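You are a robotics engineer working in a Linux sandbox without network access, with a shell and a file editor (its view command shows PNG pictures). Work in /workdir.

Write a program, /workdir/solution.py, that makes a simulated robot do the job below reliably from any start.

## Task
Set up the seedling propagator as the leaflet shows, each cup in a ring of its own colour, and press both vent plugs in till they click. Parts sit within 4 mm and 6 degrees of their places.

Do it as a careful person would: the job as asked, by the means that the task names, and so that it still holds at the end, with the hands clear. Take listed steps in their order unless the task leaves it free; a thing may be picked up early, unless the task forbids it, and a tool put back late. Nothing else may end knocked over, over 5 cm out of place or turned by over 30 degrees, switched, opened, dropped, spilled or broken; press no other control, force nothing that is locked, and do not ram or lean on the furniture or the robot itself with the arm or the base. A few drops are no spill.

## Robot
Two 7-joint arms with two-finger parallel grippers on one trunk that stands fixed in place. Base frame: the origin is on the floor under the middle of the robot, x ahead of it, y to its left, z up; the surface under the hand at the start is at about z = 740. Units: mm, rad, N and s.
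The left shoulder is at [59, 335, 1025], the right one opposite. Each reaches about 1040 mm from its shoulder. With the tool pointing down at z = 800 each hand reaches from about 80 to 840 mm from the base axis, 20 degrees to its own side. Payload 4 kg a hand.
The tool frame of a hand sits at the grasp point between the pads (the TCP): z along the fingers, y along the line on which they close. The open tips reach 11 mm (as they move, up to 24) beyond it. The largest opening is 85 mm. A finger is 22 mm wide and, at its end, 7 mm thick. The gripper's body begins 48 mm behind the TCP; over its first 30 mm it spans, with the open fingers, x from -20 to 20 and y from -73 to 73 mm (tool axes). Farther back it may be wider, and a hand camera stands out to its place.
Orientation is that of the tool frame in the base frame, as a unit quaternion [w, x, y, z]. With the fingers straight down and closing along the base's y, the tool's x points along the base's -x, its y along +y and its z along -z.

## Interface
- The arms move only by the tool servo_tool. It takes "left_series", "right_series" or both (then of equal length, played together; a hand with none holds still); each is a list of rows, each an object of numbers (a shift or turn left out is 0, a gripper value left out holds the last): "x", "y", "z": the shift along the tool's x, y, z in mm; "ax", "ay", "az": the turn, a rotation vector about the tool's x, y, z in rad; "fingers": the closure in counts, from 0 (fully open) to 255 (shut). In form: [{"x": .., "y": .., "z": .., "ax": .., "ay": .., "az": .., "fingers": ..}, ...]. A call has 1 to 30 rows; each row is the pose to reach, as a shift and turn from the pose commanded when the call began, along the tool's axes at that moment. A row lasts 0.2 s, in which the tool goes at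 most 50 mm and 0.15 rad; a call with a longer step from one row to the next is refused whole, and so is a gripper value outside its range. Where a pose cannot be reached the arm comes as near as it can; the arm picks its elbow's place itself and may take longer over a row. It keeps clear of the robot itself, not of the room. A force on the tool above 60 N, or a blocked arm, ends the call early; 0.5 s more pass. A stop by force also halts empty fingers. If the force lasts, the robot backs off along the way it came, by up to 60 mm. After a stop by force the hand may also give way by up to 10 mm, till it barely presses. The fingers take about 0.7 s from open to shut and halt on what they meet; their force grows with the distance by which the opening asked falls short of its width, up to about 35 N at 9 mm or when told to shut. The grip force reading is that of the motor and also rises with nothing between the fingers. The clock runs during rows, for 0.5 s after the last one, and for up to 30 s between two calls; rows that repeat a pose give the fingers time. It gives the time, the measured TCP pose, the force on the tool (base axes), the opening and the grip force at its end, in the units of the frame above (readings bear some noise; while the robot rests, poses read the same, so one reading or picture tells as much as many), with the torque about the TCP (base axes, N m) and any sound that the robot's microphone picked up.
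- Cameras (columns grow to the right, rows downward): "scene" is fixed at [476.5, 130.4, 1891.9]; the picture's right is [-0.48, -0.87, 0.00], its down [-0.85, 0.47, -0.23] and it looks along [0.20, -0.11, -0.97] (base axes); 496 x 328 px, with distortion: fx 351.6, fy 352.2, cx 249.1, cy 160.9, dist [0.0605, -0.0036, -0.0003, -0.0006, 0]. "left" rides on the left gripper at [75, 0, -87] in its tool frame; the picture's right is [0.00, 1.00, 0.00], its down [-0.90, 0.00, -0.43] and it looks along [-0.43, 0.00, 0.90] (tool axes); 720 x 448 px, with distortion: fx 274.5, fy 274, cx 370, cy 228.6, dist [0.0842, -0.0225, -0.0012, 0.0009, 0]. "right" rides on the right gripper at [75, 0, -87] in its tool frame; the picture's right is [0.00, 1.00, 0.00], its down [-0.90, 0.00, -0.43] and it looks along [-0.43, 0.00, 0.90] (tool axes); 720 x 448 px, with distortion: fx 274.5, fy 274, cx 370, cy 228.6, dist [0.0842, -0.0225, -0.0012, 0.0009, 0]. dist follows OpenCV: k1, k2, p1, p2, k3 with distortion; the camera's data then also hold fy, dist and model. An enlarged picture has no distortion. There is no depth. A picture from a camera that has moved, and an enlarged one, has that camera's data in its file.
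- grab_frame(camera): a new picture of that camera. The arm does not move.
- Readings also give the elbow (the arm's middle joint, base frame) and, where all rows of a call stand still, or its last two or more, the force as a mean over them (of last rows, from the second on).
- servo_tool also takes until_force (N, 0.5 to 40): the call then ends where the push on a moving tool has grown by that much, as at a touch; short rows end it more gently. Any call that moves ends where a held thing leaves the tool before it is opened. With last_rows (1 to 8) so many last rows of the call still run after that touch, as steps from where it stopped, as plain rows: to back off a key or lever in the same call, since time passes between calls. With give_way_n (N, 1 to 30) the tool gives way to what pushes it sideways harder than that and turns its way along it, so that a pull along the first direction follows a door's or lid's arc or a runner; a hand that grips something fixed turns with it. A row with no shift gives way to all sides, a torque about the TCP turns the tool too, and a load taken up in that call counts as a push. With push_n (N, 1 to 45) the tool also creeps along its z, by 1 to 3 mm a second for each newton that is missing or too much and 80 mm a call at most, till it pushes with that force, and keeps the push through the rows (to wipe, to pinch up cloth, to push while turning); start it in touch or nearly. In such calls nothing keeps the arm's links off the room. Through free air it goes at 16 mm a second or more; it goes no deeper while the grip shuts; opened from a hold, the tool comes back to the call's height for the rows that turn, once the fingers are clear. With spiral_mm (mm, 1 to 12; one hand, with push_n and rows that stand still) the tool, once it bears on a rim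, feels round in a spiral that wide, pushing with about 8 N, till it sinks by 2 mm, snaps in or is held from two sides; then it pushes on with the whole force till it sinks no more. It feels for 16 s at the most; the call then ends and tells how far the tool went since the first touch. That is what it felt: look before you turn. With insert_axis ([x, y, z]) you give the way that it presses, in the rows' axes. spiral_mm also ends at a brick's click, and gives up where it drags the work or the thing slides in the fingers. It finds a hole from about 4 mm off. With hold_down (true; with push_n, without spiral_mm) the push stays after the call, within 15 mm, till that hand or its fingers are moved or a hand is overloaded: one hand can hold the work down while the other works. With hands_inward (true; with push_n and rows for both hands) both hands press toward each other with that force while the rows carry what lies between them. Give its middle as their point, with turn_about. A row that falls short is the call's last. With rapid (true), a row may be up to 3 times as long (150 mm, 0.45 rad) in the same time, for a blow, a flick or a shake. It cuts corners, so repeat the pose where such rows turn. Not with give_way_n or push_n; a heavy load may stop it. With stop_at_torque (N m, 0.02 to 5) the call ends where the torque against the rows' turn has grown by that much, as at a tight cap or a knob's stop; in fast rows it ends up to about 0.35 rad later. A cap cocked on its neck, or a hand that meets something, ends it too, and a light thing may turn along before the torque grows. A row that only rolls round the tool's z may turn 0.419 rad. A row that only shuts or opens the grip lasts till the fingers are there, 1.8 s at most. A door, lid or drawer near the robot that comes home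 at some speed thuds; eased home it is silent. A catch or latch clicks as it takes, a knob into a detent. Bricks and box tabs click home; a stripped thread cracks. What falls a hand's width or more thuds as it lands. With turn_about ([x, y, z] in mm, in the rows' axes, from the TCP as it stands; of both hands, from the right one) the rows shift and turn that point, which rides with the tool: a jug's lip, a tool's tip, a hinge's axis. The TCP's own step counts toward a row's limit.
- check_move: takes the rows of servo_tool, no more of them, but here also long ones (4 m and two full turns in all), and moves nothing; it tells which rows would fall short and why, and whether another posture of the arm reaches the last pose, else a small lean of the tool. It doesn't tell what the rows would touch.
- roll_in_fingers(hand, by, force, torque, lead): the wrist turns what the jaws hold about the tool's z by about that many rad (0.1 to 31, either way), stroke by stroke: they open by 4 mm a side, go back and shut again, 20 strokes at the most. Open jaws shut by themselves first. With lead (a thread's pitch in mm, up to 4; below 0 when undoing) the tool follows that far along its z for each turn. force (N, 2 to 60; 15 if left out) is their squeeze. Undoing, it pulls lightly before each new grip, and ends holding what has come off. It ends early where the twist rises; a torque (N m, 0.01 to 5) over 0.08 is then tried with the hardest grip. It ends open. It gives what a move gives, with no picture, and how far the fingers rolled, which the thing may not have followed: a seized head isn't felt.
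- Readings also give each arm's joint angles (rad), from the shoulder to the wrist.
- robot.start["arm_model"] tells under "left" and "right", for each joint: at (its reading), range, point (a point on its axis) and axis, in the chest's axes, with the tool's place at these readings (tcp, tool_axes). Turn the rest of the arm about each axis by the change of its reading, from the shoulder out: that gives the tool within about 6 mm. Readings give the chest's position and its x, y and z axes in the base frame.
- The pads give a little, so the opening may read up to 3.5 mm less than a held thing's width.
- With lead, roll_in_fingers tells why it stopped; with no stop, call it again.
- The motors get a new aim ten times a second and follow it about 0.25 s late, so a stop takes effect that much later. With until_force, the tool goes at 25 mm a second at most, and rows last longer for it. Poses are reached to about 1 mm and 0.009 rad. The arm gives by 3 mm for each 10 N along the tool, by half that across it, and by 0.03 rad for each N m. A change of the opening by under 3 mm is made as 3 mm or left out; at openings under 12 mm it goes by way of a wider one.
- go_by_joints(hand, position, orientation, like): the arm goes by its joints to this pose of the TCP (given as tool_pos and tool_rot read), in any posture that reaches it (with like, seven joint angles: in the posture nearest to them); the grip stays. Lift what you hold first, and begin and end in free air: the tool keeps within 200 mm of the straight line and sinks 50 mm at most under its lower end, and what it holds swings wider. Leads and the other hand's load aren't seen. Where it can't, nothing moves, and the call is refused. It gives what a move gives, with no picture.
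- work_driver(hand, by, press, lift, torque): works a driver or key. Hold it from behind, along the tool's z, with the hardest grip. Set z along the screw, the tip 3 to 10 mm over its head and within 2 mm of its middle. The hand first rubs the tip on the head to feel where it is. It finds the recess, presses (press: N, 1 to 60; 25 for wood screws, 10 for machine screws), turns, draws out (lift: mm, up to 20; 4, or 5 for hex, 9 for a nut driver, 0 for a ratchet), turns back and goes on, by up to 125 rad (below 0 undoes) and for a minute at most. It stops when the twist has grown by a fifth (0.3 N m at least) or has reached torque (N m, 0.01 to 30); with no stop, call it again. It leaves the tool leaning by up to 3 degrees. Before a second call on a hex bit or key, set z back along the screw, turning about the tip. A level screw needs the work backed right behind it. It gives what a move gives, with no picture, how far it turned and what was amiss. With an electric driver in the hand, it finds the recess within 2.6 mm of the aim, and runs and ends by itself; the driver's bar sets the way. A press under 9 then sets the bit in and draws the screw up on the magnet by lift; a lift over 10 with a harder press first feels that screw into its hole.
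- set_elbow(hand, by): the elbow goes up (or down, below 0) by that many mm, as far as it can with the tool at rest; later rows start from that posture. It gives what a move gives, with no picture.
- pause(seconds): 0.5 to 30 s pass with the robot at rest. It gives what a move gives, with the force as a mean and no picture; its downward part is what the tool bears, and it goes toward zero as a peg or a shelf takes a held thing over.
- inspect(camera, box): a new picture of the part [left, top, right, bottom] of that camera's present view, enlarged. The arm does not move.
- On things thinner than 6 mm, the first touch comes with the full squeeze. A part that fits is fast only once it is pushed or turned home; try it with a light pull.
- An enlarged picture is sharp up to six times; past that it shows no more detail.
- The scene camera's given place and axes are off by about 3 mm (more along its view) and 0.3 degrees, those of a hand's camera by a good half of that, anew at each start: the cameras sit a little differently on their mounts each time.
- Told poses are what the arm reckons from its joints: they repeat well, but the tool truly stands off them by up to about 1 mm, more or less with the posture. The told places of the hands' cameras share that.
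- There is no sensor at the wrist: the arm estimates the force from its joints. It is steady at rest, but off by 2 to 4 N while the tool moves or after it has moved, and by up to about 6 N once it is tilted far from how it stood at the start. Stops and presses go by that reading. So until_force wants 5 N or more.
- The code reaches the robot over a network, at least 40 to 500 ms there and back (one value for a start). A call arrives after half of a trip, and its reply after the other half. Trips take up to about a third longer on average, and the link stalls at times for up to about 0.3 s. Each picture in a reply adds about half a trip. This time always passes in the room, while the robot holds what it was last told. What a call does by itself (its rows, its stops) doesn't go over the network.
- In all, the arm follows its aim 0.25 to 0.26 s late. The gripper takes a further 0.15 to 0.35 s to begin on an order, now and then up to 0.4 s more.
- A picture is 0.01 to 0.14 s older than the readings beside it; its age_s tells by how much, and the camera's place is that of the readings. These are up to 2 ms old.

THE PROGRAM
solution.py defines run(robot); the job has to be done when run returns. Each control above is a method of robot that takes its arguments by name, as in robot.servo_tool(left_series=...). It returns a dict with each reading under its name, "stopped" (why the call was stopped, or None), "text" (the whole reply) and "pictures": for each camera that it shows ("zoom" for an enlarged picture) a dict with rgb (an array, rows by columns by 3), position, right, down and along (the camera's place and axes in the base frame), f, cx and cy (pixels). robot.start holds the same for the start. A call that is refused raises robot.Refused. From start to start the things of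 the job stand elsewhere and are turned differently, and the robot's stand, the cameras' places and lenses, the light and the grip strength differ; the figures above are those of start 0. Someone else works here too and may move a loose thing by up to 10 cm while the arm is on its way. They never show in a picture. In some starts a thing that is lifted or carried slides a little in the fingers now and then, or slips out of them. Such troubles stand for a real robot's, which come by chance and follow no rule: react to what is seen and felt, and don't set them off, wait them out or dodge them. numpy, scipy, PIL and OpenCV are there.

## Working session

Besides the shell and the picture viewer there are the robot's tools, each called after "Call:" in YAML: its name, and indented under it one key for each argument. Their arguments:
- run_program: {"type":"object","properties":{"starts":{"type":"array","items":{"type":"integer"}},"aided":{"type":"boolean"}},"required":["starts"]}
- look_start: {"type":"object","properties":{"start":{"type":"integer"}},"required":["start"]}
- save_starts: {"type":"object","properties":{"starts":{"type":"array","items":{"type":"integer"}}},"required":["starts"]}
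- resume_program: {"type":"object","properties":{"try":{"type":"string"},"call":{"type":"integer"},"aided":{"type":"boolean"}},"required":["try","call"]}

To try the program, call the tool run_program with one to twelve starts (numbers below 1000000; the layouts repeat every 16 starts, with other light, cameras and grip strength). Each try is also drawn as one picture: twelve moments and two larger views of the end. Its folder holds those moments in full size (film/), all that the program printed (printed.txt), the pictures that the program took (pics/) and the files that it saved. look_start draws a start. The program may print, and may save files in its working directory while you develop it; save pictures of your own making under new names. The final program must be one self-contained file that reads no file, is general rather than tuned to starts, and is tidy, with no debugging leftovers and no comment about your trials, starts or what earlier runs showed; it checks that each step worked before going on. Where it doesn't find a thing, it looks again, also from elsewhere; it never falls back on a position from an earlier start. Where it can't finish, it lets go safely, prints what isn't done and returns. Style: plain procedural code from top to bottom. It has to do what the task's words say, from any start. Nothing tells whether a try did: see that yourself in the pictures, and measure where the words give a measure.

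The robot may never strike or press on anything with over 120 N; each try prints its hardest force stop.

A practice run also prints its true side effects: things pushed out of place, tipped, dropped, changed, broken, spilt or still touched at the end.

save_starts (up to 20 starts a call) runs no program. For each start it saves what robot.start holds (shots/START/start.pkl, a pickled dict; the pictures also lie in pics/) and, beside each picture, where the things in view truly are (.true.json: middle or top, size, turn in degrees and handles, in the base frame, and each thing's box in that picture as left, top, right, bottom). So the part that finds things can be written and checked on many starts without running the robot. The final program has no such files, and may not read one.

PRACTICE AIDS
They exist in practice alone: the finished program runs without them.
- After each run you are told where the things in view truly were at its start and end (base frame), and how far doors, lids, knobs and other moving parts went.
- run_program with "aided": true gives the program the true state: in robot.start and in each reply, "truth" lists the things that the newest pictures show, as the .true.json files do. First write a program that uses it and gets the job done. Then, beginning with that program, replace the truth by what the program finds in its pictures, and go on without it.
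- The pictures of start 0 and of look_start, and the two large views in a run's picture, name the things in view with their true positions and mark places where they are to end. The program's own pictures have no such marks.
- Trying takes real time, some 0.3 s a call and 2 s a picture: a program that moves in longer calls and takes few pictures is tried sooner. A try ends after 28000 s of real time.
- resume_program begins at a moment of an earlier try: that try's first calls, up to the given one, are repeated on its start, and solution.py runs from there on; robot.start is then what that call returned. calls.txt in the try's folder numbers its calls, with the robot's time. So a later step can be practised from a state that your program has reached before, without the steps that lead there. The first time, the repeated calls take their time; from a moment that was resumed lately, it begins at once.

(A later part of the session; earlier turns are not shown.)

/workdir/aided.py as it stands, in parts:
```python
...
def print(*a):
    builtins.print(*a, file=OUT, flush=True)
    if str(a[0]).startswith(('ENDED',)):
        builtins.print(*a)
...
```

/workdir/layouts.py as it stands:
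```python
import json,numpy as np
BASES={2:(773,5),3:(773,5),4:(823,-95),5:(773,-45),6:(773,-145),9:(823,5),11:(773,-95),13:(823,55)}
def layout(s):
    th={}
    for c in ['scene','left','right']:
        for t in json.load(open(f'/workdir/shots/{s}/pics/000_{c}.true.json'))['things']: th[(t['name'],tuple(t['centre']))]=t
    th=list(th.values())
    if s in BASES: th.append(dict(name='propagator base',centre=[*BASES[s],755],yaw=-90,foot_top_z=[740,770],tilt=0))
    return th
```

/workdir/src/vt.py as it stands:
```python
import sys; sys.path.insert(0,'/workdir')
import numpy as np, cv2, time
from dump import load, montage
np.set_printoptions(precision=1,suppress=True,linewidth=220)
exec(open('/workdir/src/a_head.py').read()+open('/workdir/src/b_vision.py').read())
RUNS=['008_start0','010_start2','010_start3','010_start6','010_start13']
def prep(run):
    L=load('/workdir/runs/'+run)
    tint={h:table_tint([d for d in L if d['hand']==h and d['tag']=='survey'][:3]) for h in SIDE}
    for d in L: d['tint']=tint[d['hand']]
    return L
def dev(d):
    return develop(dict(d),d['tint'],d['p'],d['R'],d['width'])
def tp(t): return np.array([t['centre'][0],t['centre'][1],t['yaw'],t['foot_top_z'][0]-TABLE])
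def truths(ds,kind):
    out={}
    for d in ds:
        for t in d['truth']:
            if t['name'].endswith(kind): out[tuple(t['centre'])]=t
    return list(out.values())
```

View /workdir/pics/m0.png

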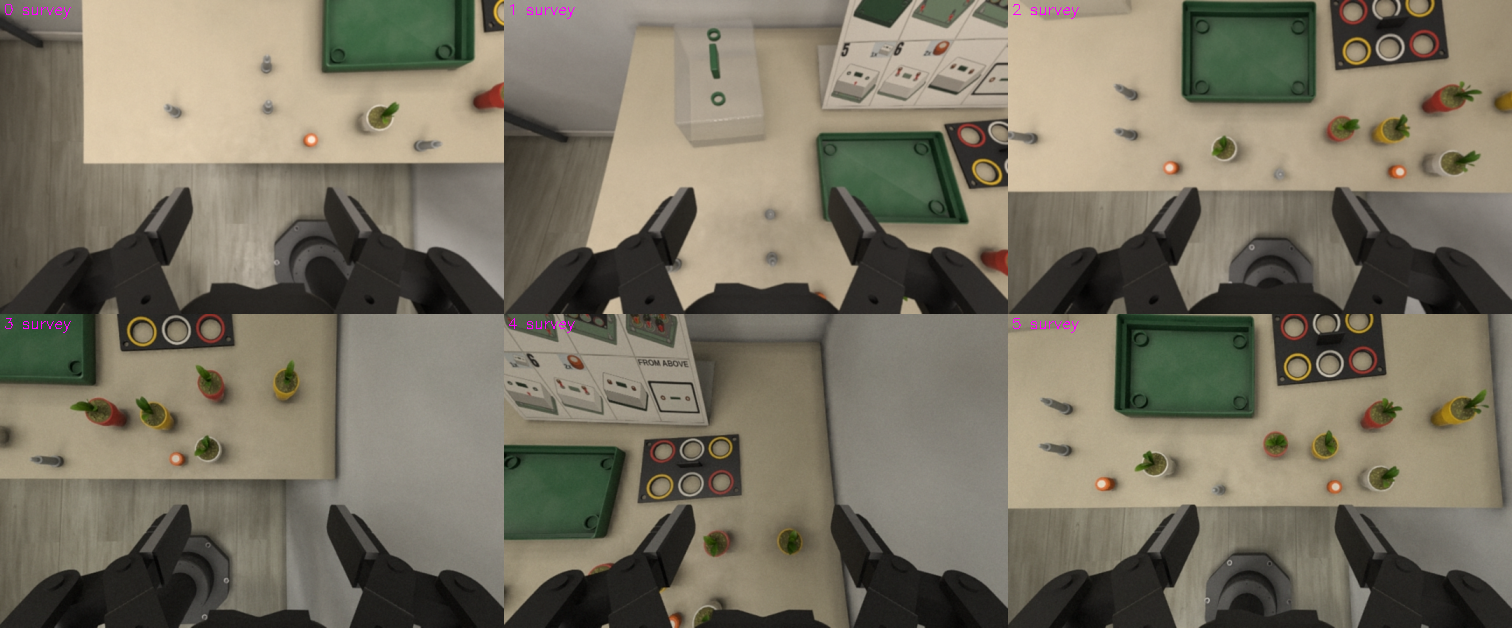

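```bash
cd /workdir; for r in 010_start2 010_start3 010_start6 010_start13; do echo == $r; grep -E "SLID|MOVED|OFF|LOST|out of reach" runs/$r/log.txt | head -12 | cut -c1-210; grep -o "q6 [-0-9.]*" runs/$r/log.txt | sort -k2 -n | sed -n '1p;$p'; grep -c settle runs/$r/log.txt; tail -1 runs/$r/calls.txt; done; sed -n 22,60p runs/010_start13/log.txt | cut -c1-170; python3 - <<'E'
from layouts import layout
print({round(t['foot_top_z'][0]) for s in range(16) for t in layout(s)})
E
cat src/exp_common.py; ls runs/012_start3
```

```text
== 010_start2
q6 -0.56
q6 0.83
26
291 459.4 s pause
== 010_start3
OFF cup [ 1.3 -2.   1. ] 0
MOVED leg [836. -96. 744.] [832. -98. 744.] 0 508.5
MOVED leg [836. 102. 744.] [832. 100. 744.] 0 508.5
MOVED leg [710. 102. 744.] [706. 101. 744.] 0 508.5
MOVED leg [710. -96. 744.] [706. -97. 744.] 0 508.5
MOVED deck [773.   2.  90.  38.] [769.   1.  90.  38.] 508.5
MOVED cup [815.   1. 749.] [811.  -1. 749.] 0 508.5
MOVED cup [814. -63. 749.] [805. -50. 757.] 42 508.5
MOVED cup [731.  69. 749.] [728.  65. 749.] 0 508.5
MOVED cup [731. -63. 749.] [727. -65. 749.] 0 508.5
MOVED dome [773.   2. -90.  18.] [767.   4. -90.  18.] 508.5
MOVED plug [773.   77.  865.5] [767.  79. 864.] 0 508.5
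q6 -0.37
q6 0.93
29
288 553.8 s servo_tool
== 010_start6
OFF leg [-1.  -1.1 -2.2] 0
MOVED leg [839. -46. 744.] [809. -57. 745.] 89 371.7
MOVED leg [ 713. -244.  744.] [ 700. -264.  743.] 82 371.7
MOVED leg [ 839. -244.  744.] [ 820. -255.  742.] 88 371.7
MOVED leg [714. -46. 744.] [689. -71. 740.] 79 371.7
MOVED deck [ 777. -146.  -90.   38.] [ 742. -168.  -85.   26.] 371.7
MOVED cup [819. -80. 749.] [780. -99. 744.] 0 371.7
MOVED cup [ 819. -146.  749.] [ 784. -165.  744.] 0 371.7
MOVED cup [ 818. -212.  749.] [ 788. -229.  744.] 0 371.7
MOVED cup [736. -80. 749.] [ 695. -107.  744.] 0 371.7
MOVED cup [ 735. -146.  749.] [ 702. -171.  744.] 0 371.7
MOVED cup [ 733. -212.  749.] [ 626. -279.  730.] 77 371.7
q6 -0.69
q6 1.10
28
308 504.1 s pause
== 010_start13
MOVED plug [827.  129.  865.5] [821. 130. 869.] 4 587.6
q6 -0.36
q6 1.18
32
314 640.3 s pause
  64 go l err[-0.3, 0.3, -0.2] F[-2.3, -1.4, 3.9] w14.7 g56 q6 0.53  
  66 set l err[0.4, -0.3, 6.5] F[-1.8, -1.2, 5.9] w14.7 g55 q6 0.51 stopped in row 5 (left hand): the force on the tool changed by as much as was asked; the commanded pos
  short of seat by 0.5
  68 fingers l err[-0.8, 0.6, -0.1] F[-1.9, -1.5, 4.7] w23.0 g0 q6 0.51  
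  70 go l err[-0.8, 0.6, -0.2] F[-1.9, -2.6, 4.4] w23.0 g0 q6 0.63  
  72 go l err[-1.0, 0.6, 0.1] F[-3.3, -0.1, 4.0] w85.1 g0 q6 0.59  
  RESULT leg [-0.5  0.   0. ] 0
leg None [581.  -5. 740.] -> [885.5 -44.  744. ] plan 5.2 right 40 32 19
  78 travel z1000 l err[-0.9, -0.1, -0.1] F[-2.4, -1.1, 2.4] w85.1 g0 q6 0.60  
  82 travel z1000 r err[-1.4, 0.3, -0.0] F[0.2, -2.3, -2.5] w85.1 g0 q6 -0.13  
  84  settle r err[-1.4, 0.3, 0.3] F[0.1, -2.1, -2.7] w85.1 g0 q6 -0.12  
  86 go r err[-1.2, 0.8, -0.0] F[-1.4, -1.4, -0.1] w37.8 g0 q6 -0.28  
  87  settle r err[-1.4, 0.6, 0.4] F[-1.3, -1.4, -0.1] w37.8 g0 q6 -0.28  
  90 down r err[-0.0, -0.7, -0.1] F[0.8, -1.5, 0.8] w37.8 g0 q6 -0.36  
  92 fingers r err[-0.3, -0.4, -0.0] F[0.9, -1.4, 0.8] w14.7 g56 q6 -0.36  
  94 lift r err[-0.3, -0.3, -0.4] F[0.4, -1.6, -2.5] w14.7 g56 q6 -0.26  
  97 travel z837 r err[0.1, -0.7, -0.4] F[-1.3, -1.0, -1.7] w14.7 g56 q6 0.30  
  in hand off [ 0.1 -0.1 -0.6] tilt 0
  100 go r err[-0.3, 0.7, -0.1] F[0.2, -1.4, -1.7] w14.7 g56 q6 0.37  
  102 set r err[0.1, 0.3, 5.8] F[1.5, -1.6, 0.9] w14.7 g56 q6 0.35 stopped in row 5 (right hand): the force on the tool changed by as much as was asked; the commanded pos
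  short of seat by -0.2
  104 fingers r err[0.0, 0.0, -0.1] F[1.6, -1.5, 0.3] w23.0 g0 q6 0.35  
  106 go r err[0.1, -0.2, -0.3] F[-1.2, -3.1, -3.2] w23.0 g0 q6 0.47  
  108 go r err[0.1, -0.1, 0.1] F[1.9, 0.4, -1.8] w85.1 g0 q6 0.43  
  RESULT leg [0.5 0.  0. ] 0
leg None [742. 295. 740.] -> [760.5 154.  744. ] plan 4.4 left 35 -3 -14
  114 travel z1000 r err[-0.2, 0.5, -0.3] F[-1.8, -2.0, -0.9] w85.1 g0 q6 0.58  
  118 travel z1000 l err[-1.2, -0.3, -0.2] F[-2.6, -1.0, 5.5] w85.1 g0 q6 0.24  
  120 go l err[-1.2, -0.0, -0.4] F[-1.1, -1.1, 4.1] w38.1 g0 q6 0.07  
  123 down l err[-1.0, -0.2, 0.1] F[-1.6, -0.1, 4.3] w38.1 g0 q6 -0.02  
  125 fingers l err[-1.0, -0.3, 0.1] F[-1.6, -0.2, 4.4] w14.7 g56 q6 -0.02  
  127 lift l err[-1.3, -0.7, -0.3] F[0.3, -1.3, 4.8] w14.7 g56 q6 0.09  
  129  settle l err[-1.4, -0.5, -0.5] F[0.3, -1.2, 4.9] w14.7 g55 q6 0.09  
  131 travel z837 l err[0.1, 0.3, -1.0] F[-2.1, -2.3, 6.2] w14.7 g56 q6 0.14  
  in hand off [ 1.2 -0.2 -0. ] tilt 1
  134 go l err[-0.1, 0.8, -0.6] F[-3.7, -1.4, 5.9] w14.7 g56 q6 0.15  
  136 set l err[0.4, 0.1, 6.3] F[-3.9, -0.9, 3.6] w14.7 g56 q6 0.11 stopped in row 5 (left hand): the force on the tool changed by as much as was asked; the commanded pos
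  short of seat by 0.3
  138 fingers l err[-0.5, -0.1, -0.3] F[-3.4, -1.4, 3.5] w23.0 g0 q6 0.10  
{740}
import numpy as np
from scipy.spatial.transform import Rotation
G={}
def pose(r,h):
    w,x,y,z=r[h+'_tool_rot']; return np.array(r[h+'_tool_pos']),Rotation.from_quat([x,y,z,w]).as_matrix()
def show(tag,r,h):
    G['r']=r
    tr=[(t['name'].split()[-1][:3],[int(v) for v in t['centre']],t['tilt']) for t in r.get('truth',[]) if t['name'].split()[-1] in('dome','base') or t['tilt']>2 or (t['name'].endswith('plug') and t['centre'][2]>800)]
    print(tag,r['t'],r[h+'_tool_pos'],r[h+'_ft_force'],r[h+'_gripper_width'],r.get('heard'),(r['stopped'] or '')[:60],tr)
def mv(robot,h,ds,tag,fingers=None,**kw):
    p,R=pose(G['r'],h)
    rows=[dict(zip('xyz',map(float,R.T@np.array(d,float)))) for d in ds]
    if fingers is not None:
        for r in rows: r['fingers']=fingers
    r=robot.servo_tool(**{h+'_series':rows},**kw); show(tag,r,h); return r
calls.txt
film
film.png
printed.txt
solution.py
```

```bash
cd /workdir; python3 src/t4.py leg,deck,dome,plug 2>&1 | grep -E "start|over|near" | cut -c1-170 | head -60
```

```text
010_start2
   8 leg over l find 0.37 [0. 5.] fit 0.56 [-1.3  2.8] flange 0.51 [-1.1  3. ] target 0.47 [-0.3  2.7  0.1]
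   12 leg over r find 0.30 [ 7.5 -5. ] fit 0.49 [ 0.8 -3.1] flange 0.37 [ 0.8 -3. ] target 0.43 [ 1.3 -2.7 -0.1]
   16 leg over l find 0.42 [2.5 2.5] fit 0.56 [-0.7  2.8] flange 0.45 [-0.3  3.3] target 0.63 [-0.3  3.1  0. ]
   20 leg over l find 0.44 [2.5 2.5] fit 0.55 [0.2 2.6] flange 0.51 [0.2 2.6] target 0.28 [0.2 3.  0.1]
   24 deck over r find 0.83 [ 2.5 -2.5] fit 0.78 [ 1.  -3.  -0.1  1. ]
   25 deck near r find 0.86 [ 0.  -2.5] fit 0.78 [ 0.2 -3.  -0.1  1.4]
   53 dome over l find 0.92 [0.  2.5] fit 0.63 [-2.1  2.2 -0.3  2. ]
   54 dome near l find 0.93 [0.  2.5] fit 0.61 [-1.7  2.1 -0.1  2.8]
   58 plug over l find 0.46 [-2.5  2.5] fit 0.67 [-1.4  2.3] target 0.59 [-0.2  2.8  0. ]
   63 plug over r find 0.67 [ 2.5 -2.5] fit 0.65 [ 1.9 -3.3] target 0.63 [ 2.5 -2.6  0. ]
010_start3
   8 leg over l find 0.46 [ 2.5 -2.5] fit 0.57 [1.5 1.4] flange 0.61 [1.5 1.5] target 0.46 [2.4 0.7 0.3]
   12 leg over r find 0.39 [ 7.5 -5. ] fit 0.55 [ 1.  -1.5] flange 0.58 [ 1.  -1.7] target 0.40 [ 2.  -1.9 -0. ]
   16 leg over l find 0.45 [ 2.5 -5. ] fit 0.54 [0.9 0.7] flange 0.52 [1.  0.7] target 0.58 [2.3 1.3 0.3]
   20 leg over l find 0.39 [7.5 5. ] fit 0.48 [1.5 1.2] flange 0.32 [2.  1.1] target 0.48 [1.7 1.1 0.2]
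   24 deck over r find 0.89 [ 2.5 -2.5] fit 0.78 [ 1.9 -1.8  0.4  2.4]
   25 deck near r find 0.89 [ 2.5 -2.5] fit 0.78 [ 1.9 -1.5  0.4  3. ]
   53 dome over l find 0.98 [2.5 2.5] fit 0.65 [1.5 0.7 0.7 2.4]
   54 dome near l find 0.96 [2.5 2.5] fit 0.62 [1.  0.6 0.7 2.2]
   58 plug over l find 0.64 [2.5 2.5] fit 0.69 [1.4 0.8] target 0.61 [1.4 0.6 0. ]
   63 plug over r find 0.76 [ 2.5 -2.5] fit 0.70 [ 1.2 -1.5] target 0.63 [ 2. -2.  0.]
010_start6
   8 leg over l find 0.39 [5. 0.] fit 0.58 [ 1.4 -2.3] flange 0.54 [ 1.4 -2.4] target 0.48 [ 0.8 -3.   0.1]
   12 leg over r find 0.36 [ 2.5 -5. ] fit 0.47 [0.  0.1] flange 0.42 [-0.2  0. ] target 0.61 [-0.2  0.1  0. ]
   16 leg over l find 0.40 [ 2.5 -7.5] fit 0.54 [ 1.6 -2.6] flange 0.46 [ 1.9 -2.7] target 0.63 [ 1.8 -2.6  0.4]
   20 leg over r find 0.45 [-2.5  0. ] fit 0.51 [-0.3  0.6] flange 0.50 [-0.   0.6] target 0.51 [-0.3 -0.   0. ]
   24 deck over r find 0.80 [0. 0.] fit 0.74 [-1.   0.7  0.4  4.2]
   25 deck near r find 0.80 [0. 0.] fit 0.73 [-0.6  0.6  0.4  3.4]
   53 dome over l find 0.60 [ 5.  -2.5] fit 0.68 [ 0.4 -2.8  0.6  0.4]
   54 dome near l find 0.60 [ 5.  -2.5] fit 0.68 [ 0.5 -2.8  0.6  0.6]
   58 dome over r find 1.00 [-2.5  0. ] fit 0.69 [-2.5  0.5 -0.2  2.4]
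   59 dome near r find 0.77 [2.5 0. ] fit 0.44 [ 1.8 -1.4 -0.6  4.4]
   63 plug over r find 0.61 [-2.5  0. ] fit 0.64 [-1.1  0.1] target 0.24 [7.7 2.7 0. ]
   68 plug over l find 0.83 [ 0. -5.] fit 0.63 [ 2.2 -3.5] target 0.15 [ 4.2 -2.1  0. ]
010_start13
   8 leg over l find 0.36 [2.5 5. ] fit 0.56 [1.1 0.4] flange 0.53 [1.1 0.7] target 0.47 [ 0.2 -0.4  0. ]
   12 leg over r find 0.33 [2.5 2.5] fit 0.56 [-0.7  0.8] flange 0.59 [-0.6  0.6] target 0.45 [-1.7  0.3 -0. ]
   16 leg over l find 0.42 [2.5 0. ] fit 0.53 [ 0.8 -0.4] flange 0.43 [1.2 0.6] target 0.54 [ 1.8 -0.5  0.1]
   20 leg over l find 0.56 [ 0. -5.] fit 0.56 [ 1.8 -0.4] flange 0.52 [ 1.8 -0.4] target 0.24 [ 2.  -0.2 -0.4]
   24 deck over r find 0.91 [0. 0.] fit 0.77 [-1.2  0.6 -0.6  0.2]
   25 deck near r find 0.88 [0.  2.5] fit 0.77 [-0.9  1.3 -0.6  0.8]
   53 dome over l find 0.69 [-2.5  2.5] fit 0.58 [ 0.9  2.4 -0.1 -1.6]
   54 dome near l find 0.68 [-2.5  2.5] fit 0.59 [ 0.9  2.3 -0.1 -1.4]
   58 dome over l find 1.00 [2.5 0. ] fit 0.68 [ 2.3  0.5 -0.1 -1.6]
   59 dome near l find 1.00 [2.5 0. ] fit 0.65 [ 1.7  0.3 -0.2 -1.6]
   63 plug over l find 0.57 [0. 0.] fit 0.57 [ 1.3 -0.5] target 0.49 [-0.7 -0.7  0. ]
   68 plug over r find 0.51 [0. 0.] fit 0.65 [-1.   0.2] target 0.46 [-2.9  0.2  0. ]
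```

```bash
cd /workdir; grep -h " down " runs/010_start*/log.txt | grep -c stopped; grep -h " down " runs/010_start*/log.txt | wc -l; grep -h "short of seat" runs/010_start{2,3,13}/log.txt | awk '{printf "%s ", $5}'; echo; grep -h -m1 "stopped in row" runs/010_start2/log.txt; cat runs/012_start3/solution.py | tail -32; cat runs/012_start3/printed.txt | cut -c1-200 | head -40; python3 - <<'E'
from layouts import layout
for s in range(16):
    L=layout(s); print(s,len(L),[(t['centre'],t['yaw']) for t in L if t['name'].endswith('leaflet')])
E
```

```text
0
1934
0.1 0.1 0.7 5.1 -0.4 0.8 0.4 1.4 0.4 -0.5 0.3 0.1 -0.3 -0.4 5.0 -0.9 -0.2 5.2 0.3 -0.2 0.7 -0.7 0.4 -0.1 0.0 -0.2 1.3 -0.2 0.5 -0.2 0.3 4.8 0.5 0.9 0.2 0.5 -0.2 -0.3 0.1 -0.4 10.6 10.4 8.3 
  55 set l err[-0.0, -0.4, 6.1] F[-0.8, 0.2, 3.1] w14.8 g70 q6 0.31 stopped in row 5 (left hand): the force on the tool changed by as much as was asked; the commanded pose now lies on the row's line, as far along as th 
    w,x,y,z=r[h+'_tool_rot']; return np.array(r[h+'_tool_pos']),Rotation.from_quat([x,y,z,w]).as_matrix()
def show(tag,r,h):
    G['r']=r
    tr=[(t['name'].split()[-1][:3],[int(v) for v in t['centre']],t['tilt']) for t in r.get('truth',[]) if t['name'].split()[-1] in('dome','base') or t['tilt']>2 or (t['name'].endswith('plug') and t['centre'][2]>800)]
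    print(tag,r['t'],r[h+'_tool_pos'],r[h+'_ft_force'],r[h+'_gripper_width'],r.get('heard'),(r['stopped'] or '')[:60],tr)
def mv(robot,h,ds,tag,fingers=None,**kw):
    p,R=pose(G['r'],h)
    rows=[dict(zip('xyz',map(float,R.T@np.array(d,float)))) for d in ds]
    if fingers is not None:
        for r in rows: r['fingers']=fingers
    r=robot.servo_tool(**{h+'_series':rows},**kw); show(tag,r,h); return r
def run(robot):
    h='left'; show('start',robot.start,h)
    mv(robot,h,[(0,0,-2.5*k) for k in (1,2,3,4,4,4)],'set')
    mv(robot,h,[(0,0,0)],'open',fingers=155)
    mv(robot,h,[(0,0,17.5*k) for k in (1,2,3,4,4)],'up')
    p,R=pose(G['r'],h)
    r=mv(robot,h,[(0,0,0)],'shut',fingers=255)
    t=[t for t in r['truth'] if t['name'].endswith('plug') and t['centre'][2]>800][0]
    top=np.array([t['centre'][0],t['centre'][1],t['foot_top_z'][1]])
    q=top-R@[-11,0,24.2]
    d=q+[0,0,5]-pose(G['r'],h)[0]
    mv(robot,h,[d*[1,1,0.3],d*[1,1,0.6],d,d],'over')
    mv(robot,h,[(0,0,-3*k) for k in range(1,5)],'touch',until_force=5)
    p,R=pose(G['r'],h)
    for n in (15,30,45):
        try:
            r=mv(robot,h,[(0,0,0)]*10,'push%d'%n,push_n=n,insert_axis=[float(v) for v in R.T@[0,0,-1]])
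            print(r['text'][:900])
        except robot.Refused as e:
            print('refused',e); break
    mv(robot,h,[(0,0,10*k) for k in (1,2,3,4,4)],'up')
start 476.2 [765.8, 79.2, 911.0] [-0.6, -0.7, 3.0] 25.7 None  [('dom', [773, 2, 823], 0), ('plu', [772, 75, 888], 1), ('bas', [772, 3, 755], 0)]
set 478.2 [765.8, 79.4, 901.3] [0.5, 1.3, 0.5] 25.7 None  [('dom', [773, 2, 823], 0), ('plu', [773, 75, 878], 1), ('bas', [772, 3, 755], 0)]
open 479.8 [765.9, 79.4, 901.5] [0.6, 1.3, 0.5] 33.5 None  [('dom', [773, 2, 823], 0), ('plu', [773, 77, 875], 0), ('bas', [772, 3, 755], 0)]
up 481.6 [765.6, 79.5, 971.4] [-1.4, 0.4, -0.6] 33.5 None  [('dom', [773, 2, 823], 0), ('plu', [773, 77, 875], 0), ('bas', [772, 3, 755], 0)]
shut 483.3 [765.5, 79.5, 971.0] [-1.3, 0.4, -0.5] 0.0 None  [('dom', [773, 2, 823], 0), ('plu', [773, 77, 875], 0), ('bas', [772, 3, 755], 0)]
over 485.0 [768.7, 78.7, 915.1] [-0.3, 0.6, 0.7] 0.0 None  [('dom', [773, 2, 823], 0), ('plu', [773, 77, 875], 0), ('bas', [772, 3, 755], 0)]
touch 486.9 [769.7, 78.3, 910.2] [-0.1, 0.2, 0.6] 0.0 None stopped in row 4 (left hand): the force on the tool changed  [('dom', [774, 1, 823], 0), ('plu', [774, 76, 875], 0), ('bas', [772, 3, 755], 0
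push15 489.8 [770.2, 78.2, 909.8] [-4.5, 2.7, 15.2] 0.0 None  [('dom', [774, 1, 823], 0), ('plu', [774, 76, 875], 1), ('bas', [773, 3, 755], 0)]
t: 489.8
left_tool_pos: [770.2, 78.2, 909.8]
left_tool_rot: [0.056, 0.937, -0.166, 0.301]
left_ft_force: [-4.5, 2.7, 15.2]
left_mean force: [-3.72, 2.37, 12.41]
left_wrist_torque: [-0.12, 0.2, -0.09]
left_gripper_width: 0.0
left_grip_force: 23.5
left_joint angles: [0.328, 0.799, -0.009, 1.297, -0.021, 0.424, 0.033]
left_elbow: [347.0, 238.1, 1317.9]
right_tool_pos: [479.7, -369.7, 1000.5]
right_tool_rot: [0.0, 0.976, 0.002, 0.217]
right_ft_force: [-0.7, 2.1, -1.7]
right_mean force: [-0.65, 2.12, -1.7]
right_wrist_torque: [-0.26, -0.09, -0.09]
right_gripper_width: 85.0
right_grip_force: 0.0
right_joint angles: [-0.288, 0.063, -0.157, 2.059, -0.084, 0.592, 0.197]
right_elbow: [82.9, -341.8, 1445.0]
left joints allow a turn about the tool's z of: [3.84, -3.84]
chest position: [-0.4, -0.0, 1024.8]
chest axes: [[1.0, 0.0, 0.0005], [0.0, 1.0, 0.0], [-0.0005, 0.0, 1.0]]
push30 492.6 [770.9, 78.0, 908.7] [-9.7, 4.6, 29.9] 0.0 snap  [('dom', [775, 1, 823], 0), ('plu', [775, 76, 873], 1), ('bas', [773, 2, 755], 0)]
t: 492.6
left_tool_pos: [770.9, 78.0, 908.7]
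left_tool_rot: [0.056, 0.935, -0.165, 0.308]
left_ft_force: [-9.7, 4.6, 29.9]
left_mean force: [-9.32, 4.32, 27.47]
left_wrist_torque: [0.01, 0.27, -0.06]
left_gripper_width: 0.0
left_grip_force: 24.1
left_joint angles: [0.326, 0.799, -0.01, 1.312, -0.021, 0.394, 0.035]
0 15 []
1 15 []
2 15 []
3 15 []
4 15 []
5 15 []
6 14 []
7 15 []
8 15 []
9 15 []
10 15 []
11 15 []
12 15 []
13 15 []
14 15 []
15 15 []
```

```bash
cd /workdir; for r in 2 3 13; do echo == $r; grep -E "^(dome|deck|plug)|short of seat|in hand off|RESULT" runs/010_start$r/log.txt | grep -A3 -E "^(dome|deck|plug)" | cut -c1-190; done; grep -m1 "stopped in row" runs/010_start2/printed.txt runs/008_start0/printed.txt runs/00[5-7]*/printed.txt| cut -c1-420 | head -3
```

```text
== 2
deck [ 913. -286. -113.    0.] final (np.float64(2.6352996805376794), 'right', 40, 90, (np.float64(773.0), np.float64(3.0), np.float64(-90.0), np.float64(38.0)))
  in hand off [-1.   0.3 -0.2] tilt 0 yaw 0.0
  short of seat by -0.4
  RESULT deck [0. 0. 0. 0.] 0
--
dome [764. 322. -91.   0.] final (np.float64(1.4420980544012536), 'left', 40, 90, (np.float64(773.0), np.float64(2.0), np.float64(-90.0), np.float64(18.0)))
  in hand off [ 0.6 -0.9 -0.6] tilt 0 yaw 0.0
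  short of seat by 0.1
  RESULT dome [ 0. -1.  0.  0.] 0
plug None [538. 236. 740.] -> [773.   76.  865.5] plan 1.2 left 35 -12 -20
  in hand off [ 0.3 -0.5 -0.7] tilt 0
  short of seat by -0.3
  RESULT plug [ 1.  -1.  -0.5] 0
plug None [569. -21. 740.] -> [773.  -74.  865.5] plan 1.2 right 35 32 20
  in hand off [-0.   0.7 -0.3] tilt 0
  short of seat by -0.4
  RESULT plug [-1.   0.  -1.5] 0
== 3
deck [ 871. -390.   46.    0.] final (np.float64(3.176345451380209), 'right', 40, 270, (np.float64(773.0), np.float64(4.0), np.float64(90.0), np.float64(38.0)))
  in hand off [-0.2  1.5 -0.8] tilt 0 yaw 0.0
  short of seat by 0.3
  RESULT deck [0. 1. 0. 0.] 0
--
dome [790. 328. -87.   0.] final (np.float64(1.6010706004591517), 'left', 40, 90, (np.float64(773.0), np.float64(3.0), np.float64(-90.0), np.float64(18.0)))
  in hand off [-0.1 -1.  -0.6] tilt 0 yaw 0.0
  short of seat by -0.2
  RESULT dome [ 0. -1.  0.  0.] 0
plug None [565. 122. 740.] -> [773.   77.  865.5] plan 1.2 left 35 -23 -20
  in hand off [-0.8 -1.7 -0.5] tilt 1
  short of seat by 1.3
  RESULT plug [-6.   2.  -1.5] 0
plug None [ 576. -125.  740.] -> [773.  -73.  865.5] plan 1.2 right 35 22 20
  in hand off [ 0.8  2.  -0. ] tilt 1
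  short of seat by -0.2
  RESULT plug [ 3.   0.  -1.5] 0
== 13
deck [ 881. -226.  -85.    0.] final (np.float64(2.307749942600276), 'right', 40, 90, (np.float64(824.0), np.float64(55.0), np.float64(-90.0), np.float64(38.0)))
  in hand off [-0.9  0.  -1.6] tilt 0 yaw 0.0
  short of seat by 0.5
  RESULT deck [0. 0. 0. 0.] 0
--
dome [1026.  402. -174.    0.] relay (np.float64(14.343027746967632), 'left', 65, 180, (np.float64(905.0), np.float64(444.0), np.float64(240.0), np.float64(0.0)))
  in hand off [ 0.2  1.2 -0.5] tilt 0 yaw 0.0
  short of seat by -0.4
  RESULT dome [  -1.    1. -360.    0.] 0
dome [ 904.  445. -120.    0.] final (np.float64(5.034186292033857), 'left', 50, 90, (np.float64(825.0), np.float64(54.0), np.float64(-90.0), np.float64(18.0)))
  in hand off [ 0.2 -0.4 -1.2] tilt 0 yaw 0.0
  short of seat by 10.6
  RESULT dome [2. 0. 0. 0.] 4
plug None [ 587. -231.  740.] -> [827.  129.  865.5] plan 1.2 left 35 -47 -15
  in hand off [ 1.  -0.4 -0.6] tilt 1
  short of seat by 10.4
  RESULT plug [-6.   1.   3.5] 4
plug None [594. 208. 740.] -> [827.  -21.  865.5] plan 1.2 right 35 45 22
  in hand off [ 0.3  0.6 -0.3] tilt 0
  short of seat by 8.3
  RESULT plug [-1.   0.   4.5] 4
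runs/007_start0/printed.txt:  70 set l err[0.1, -0.5, 6.0] F[0.6, 2.4, -0.5] w14.7 g35 q6 0.37 stopped in row 7 (left hand): the force on the tool changed by as much as was asked; the commanded pose now lies on the row's line, as far along as the tool got [('stopped in row 7 (left hand)', "the force on the tool changed by as much as was asked; the commanded pose now lies on the row's line, as far along as the tool go
```

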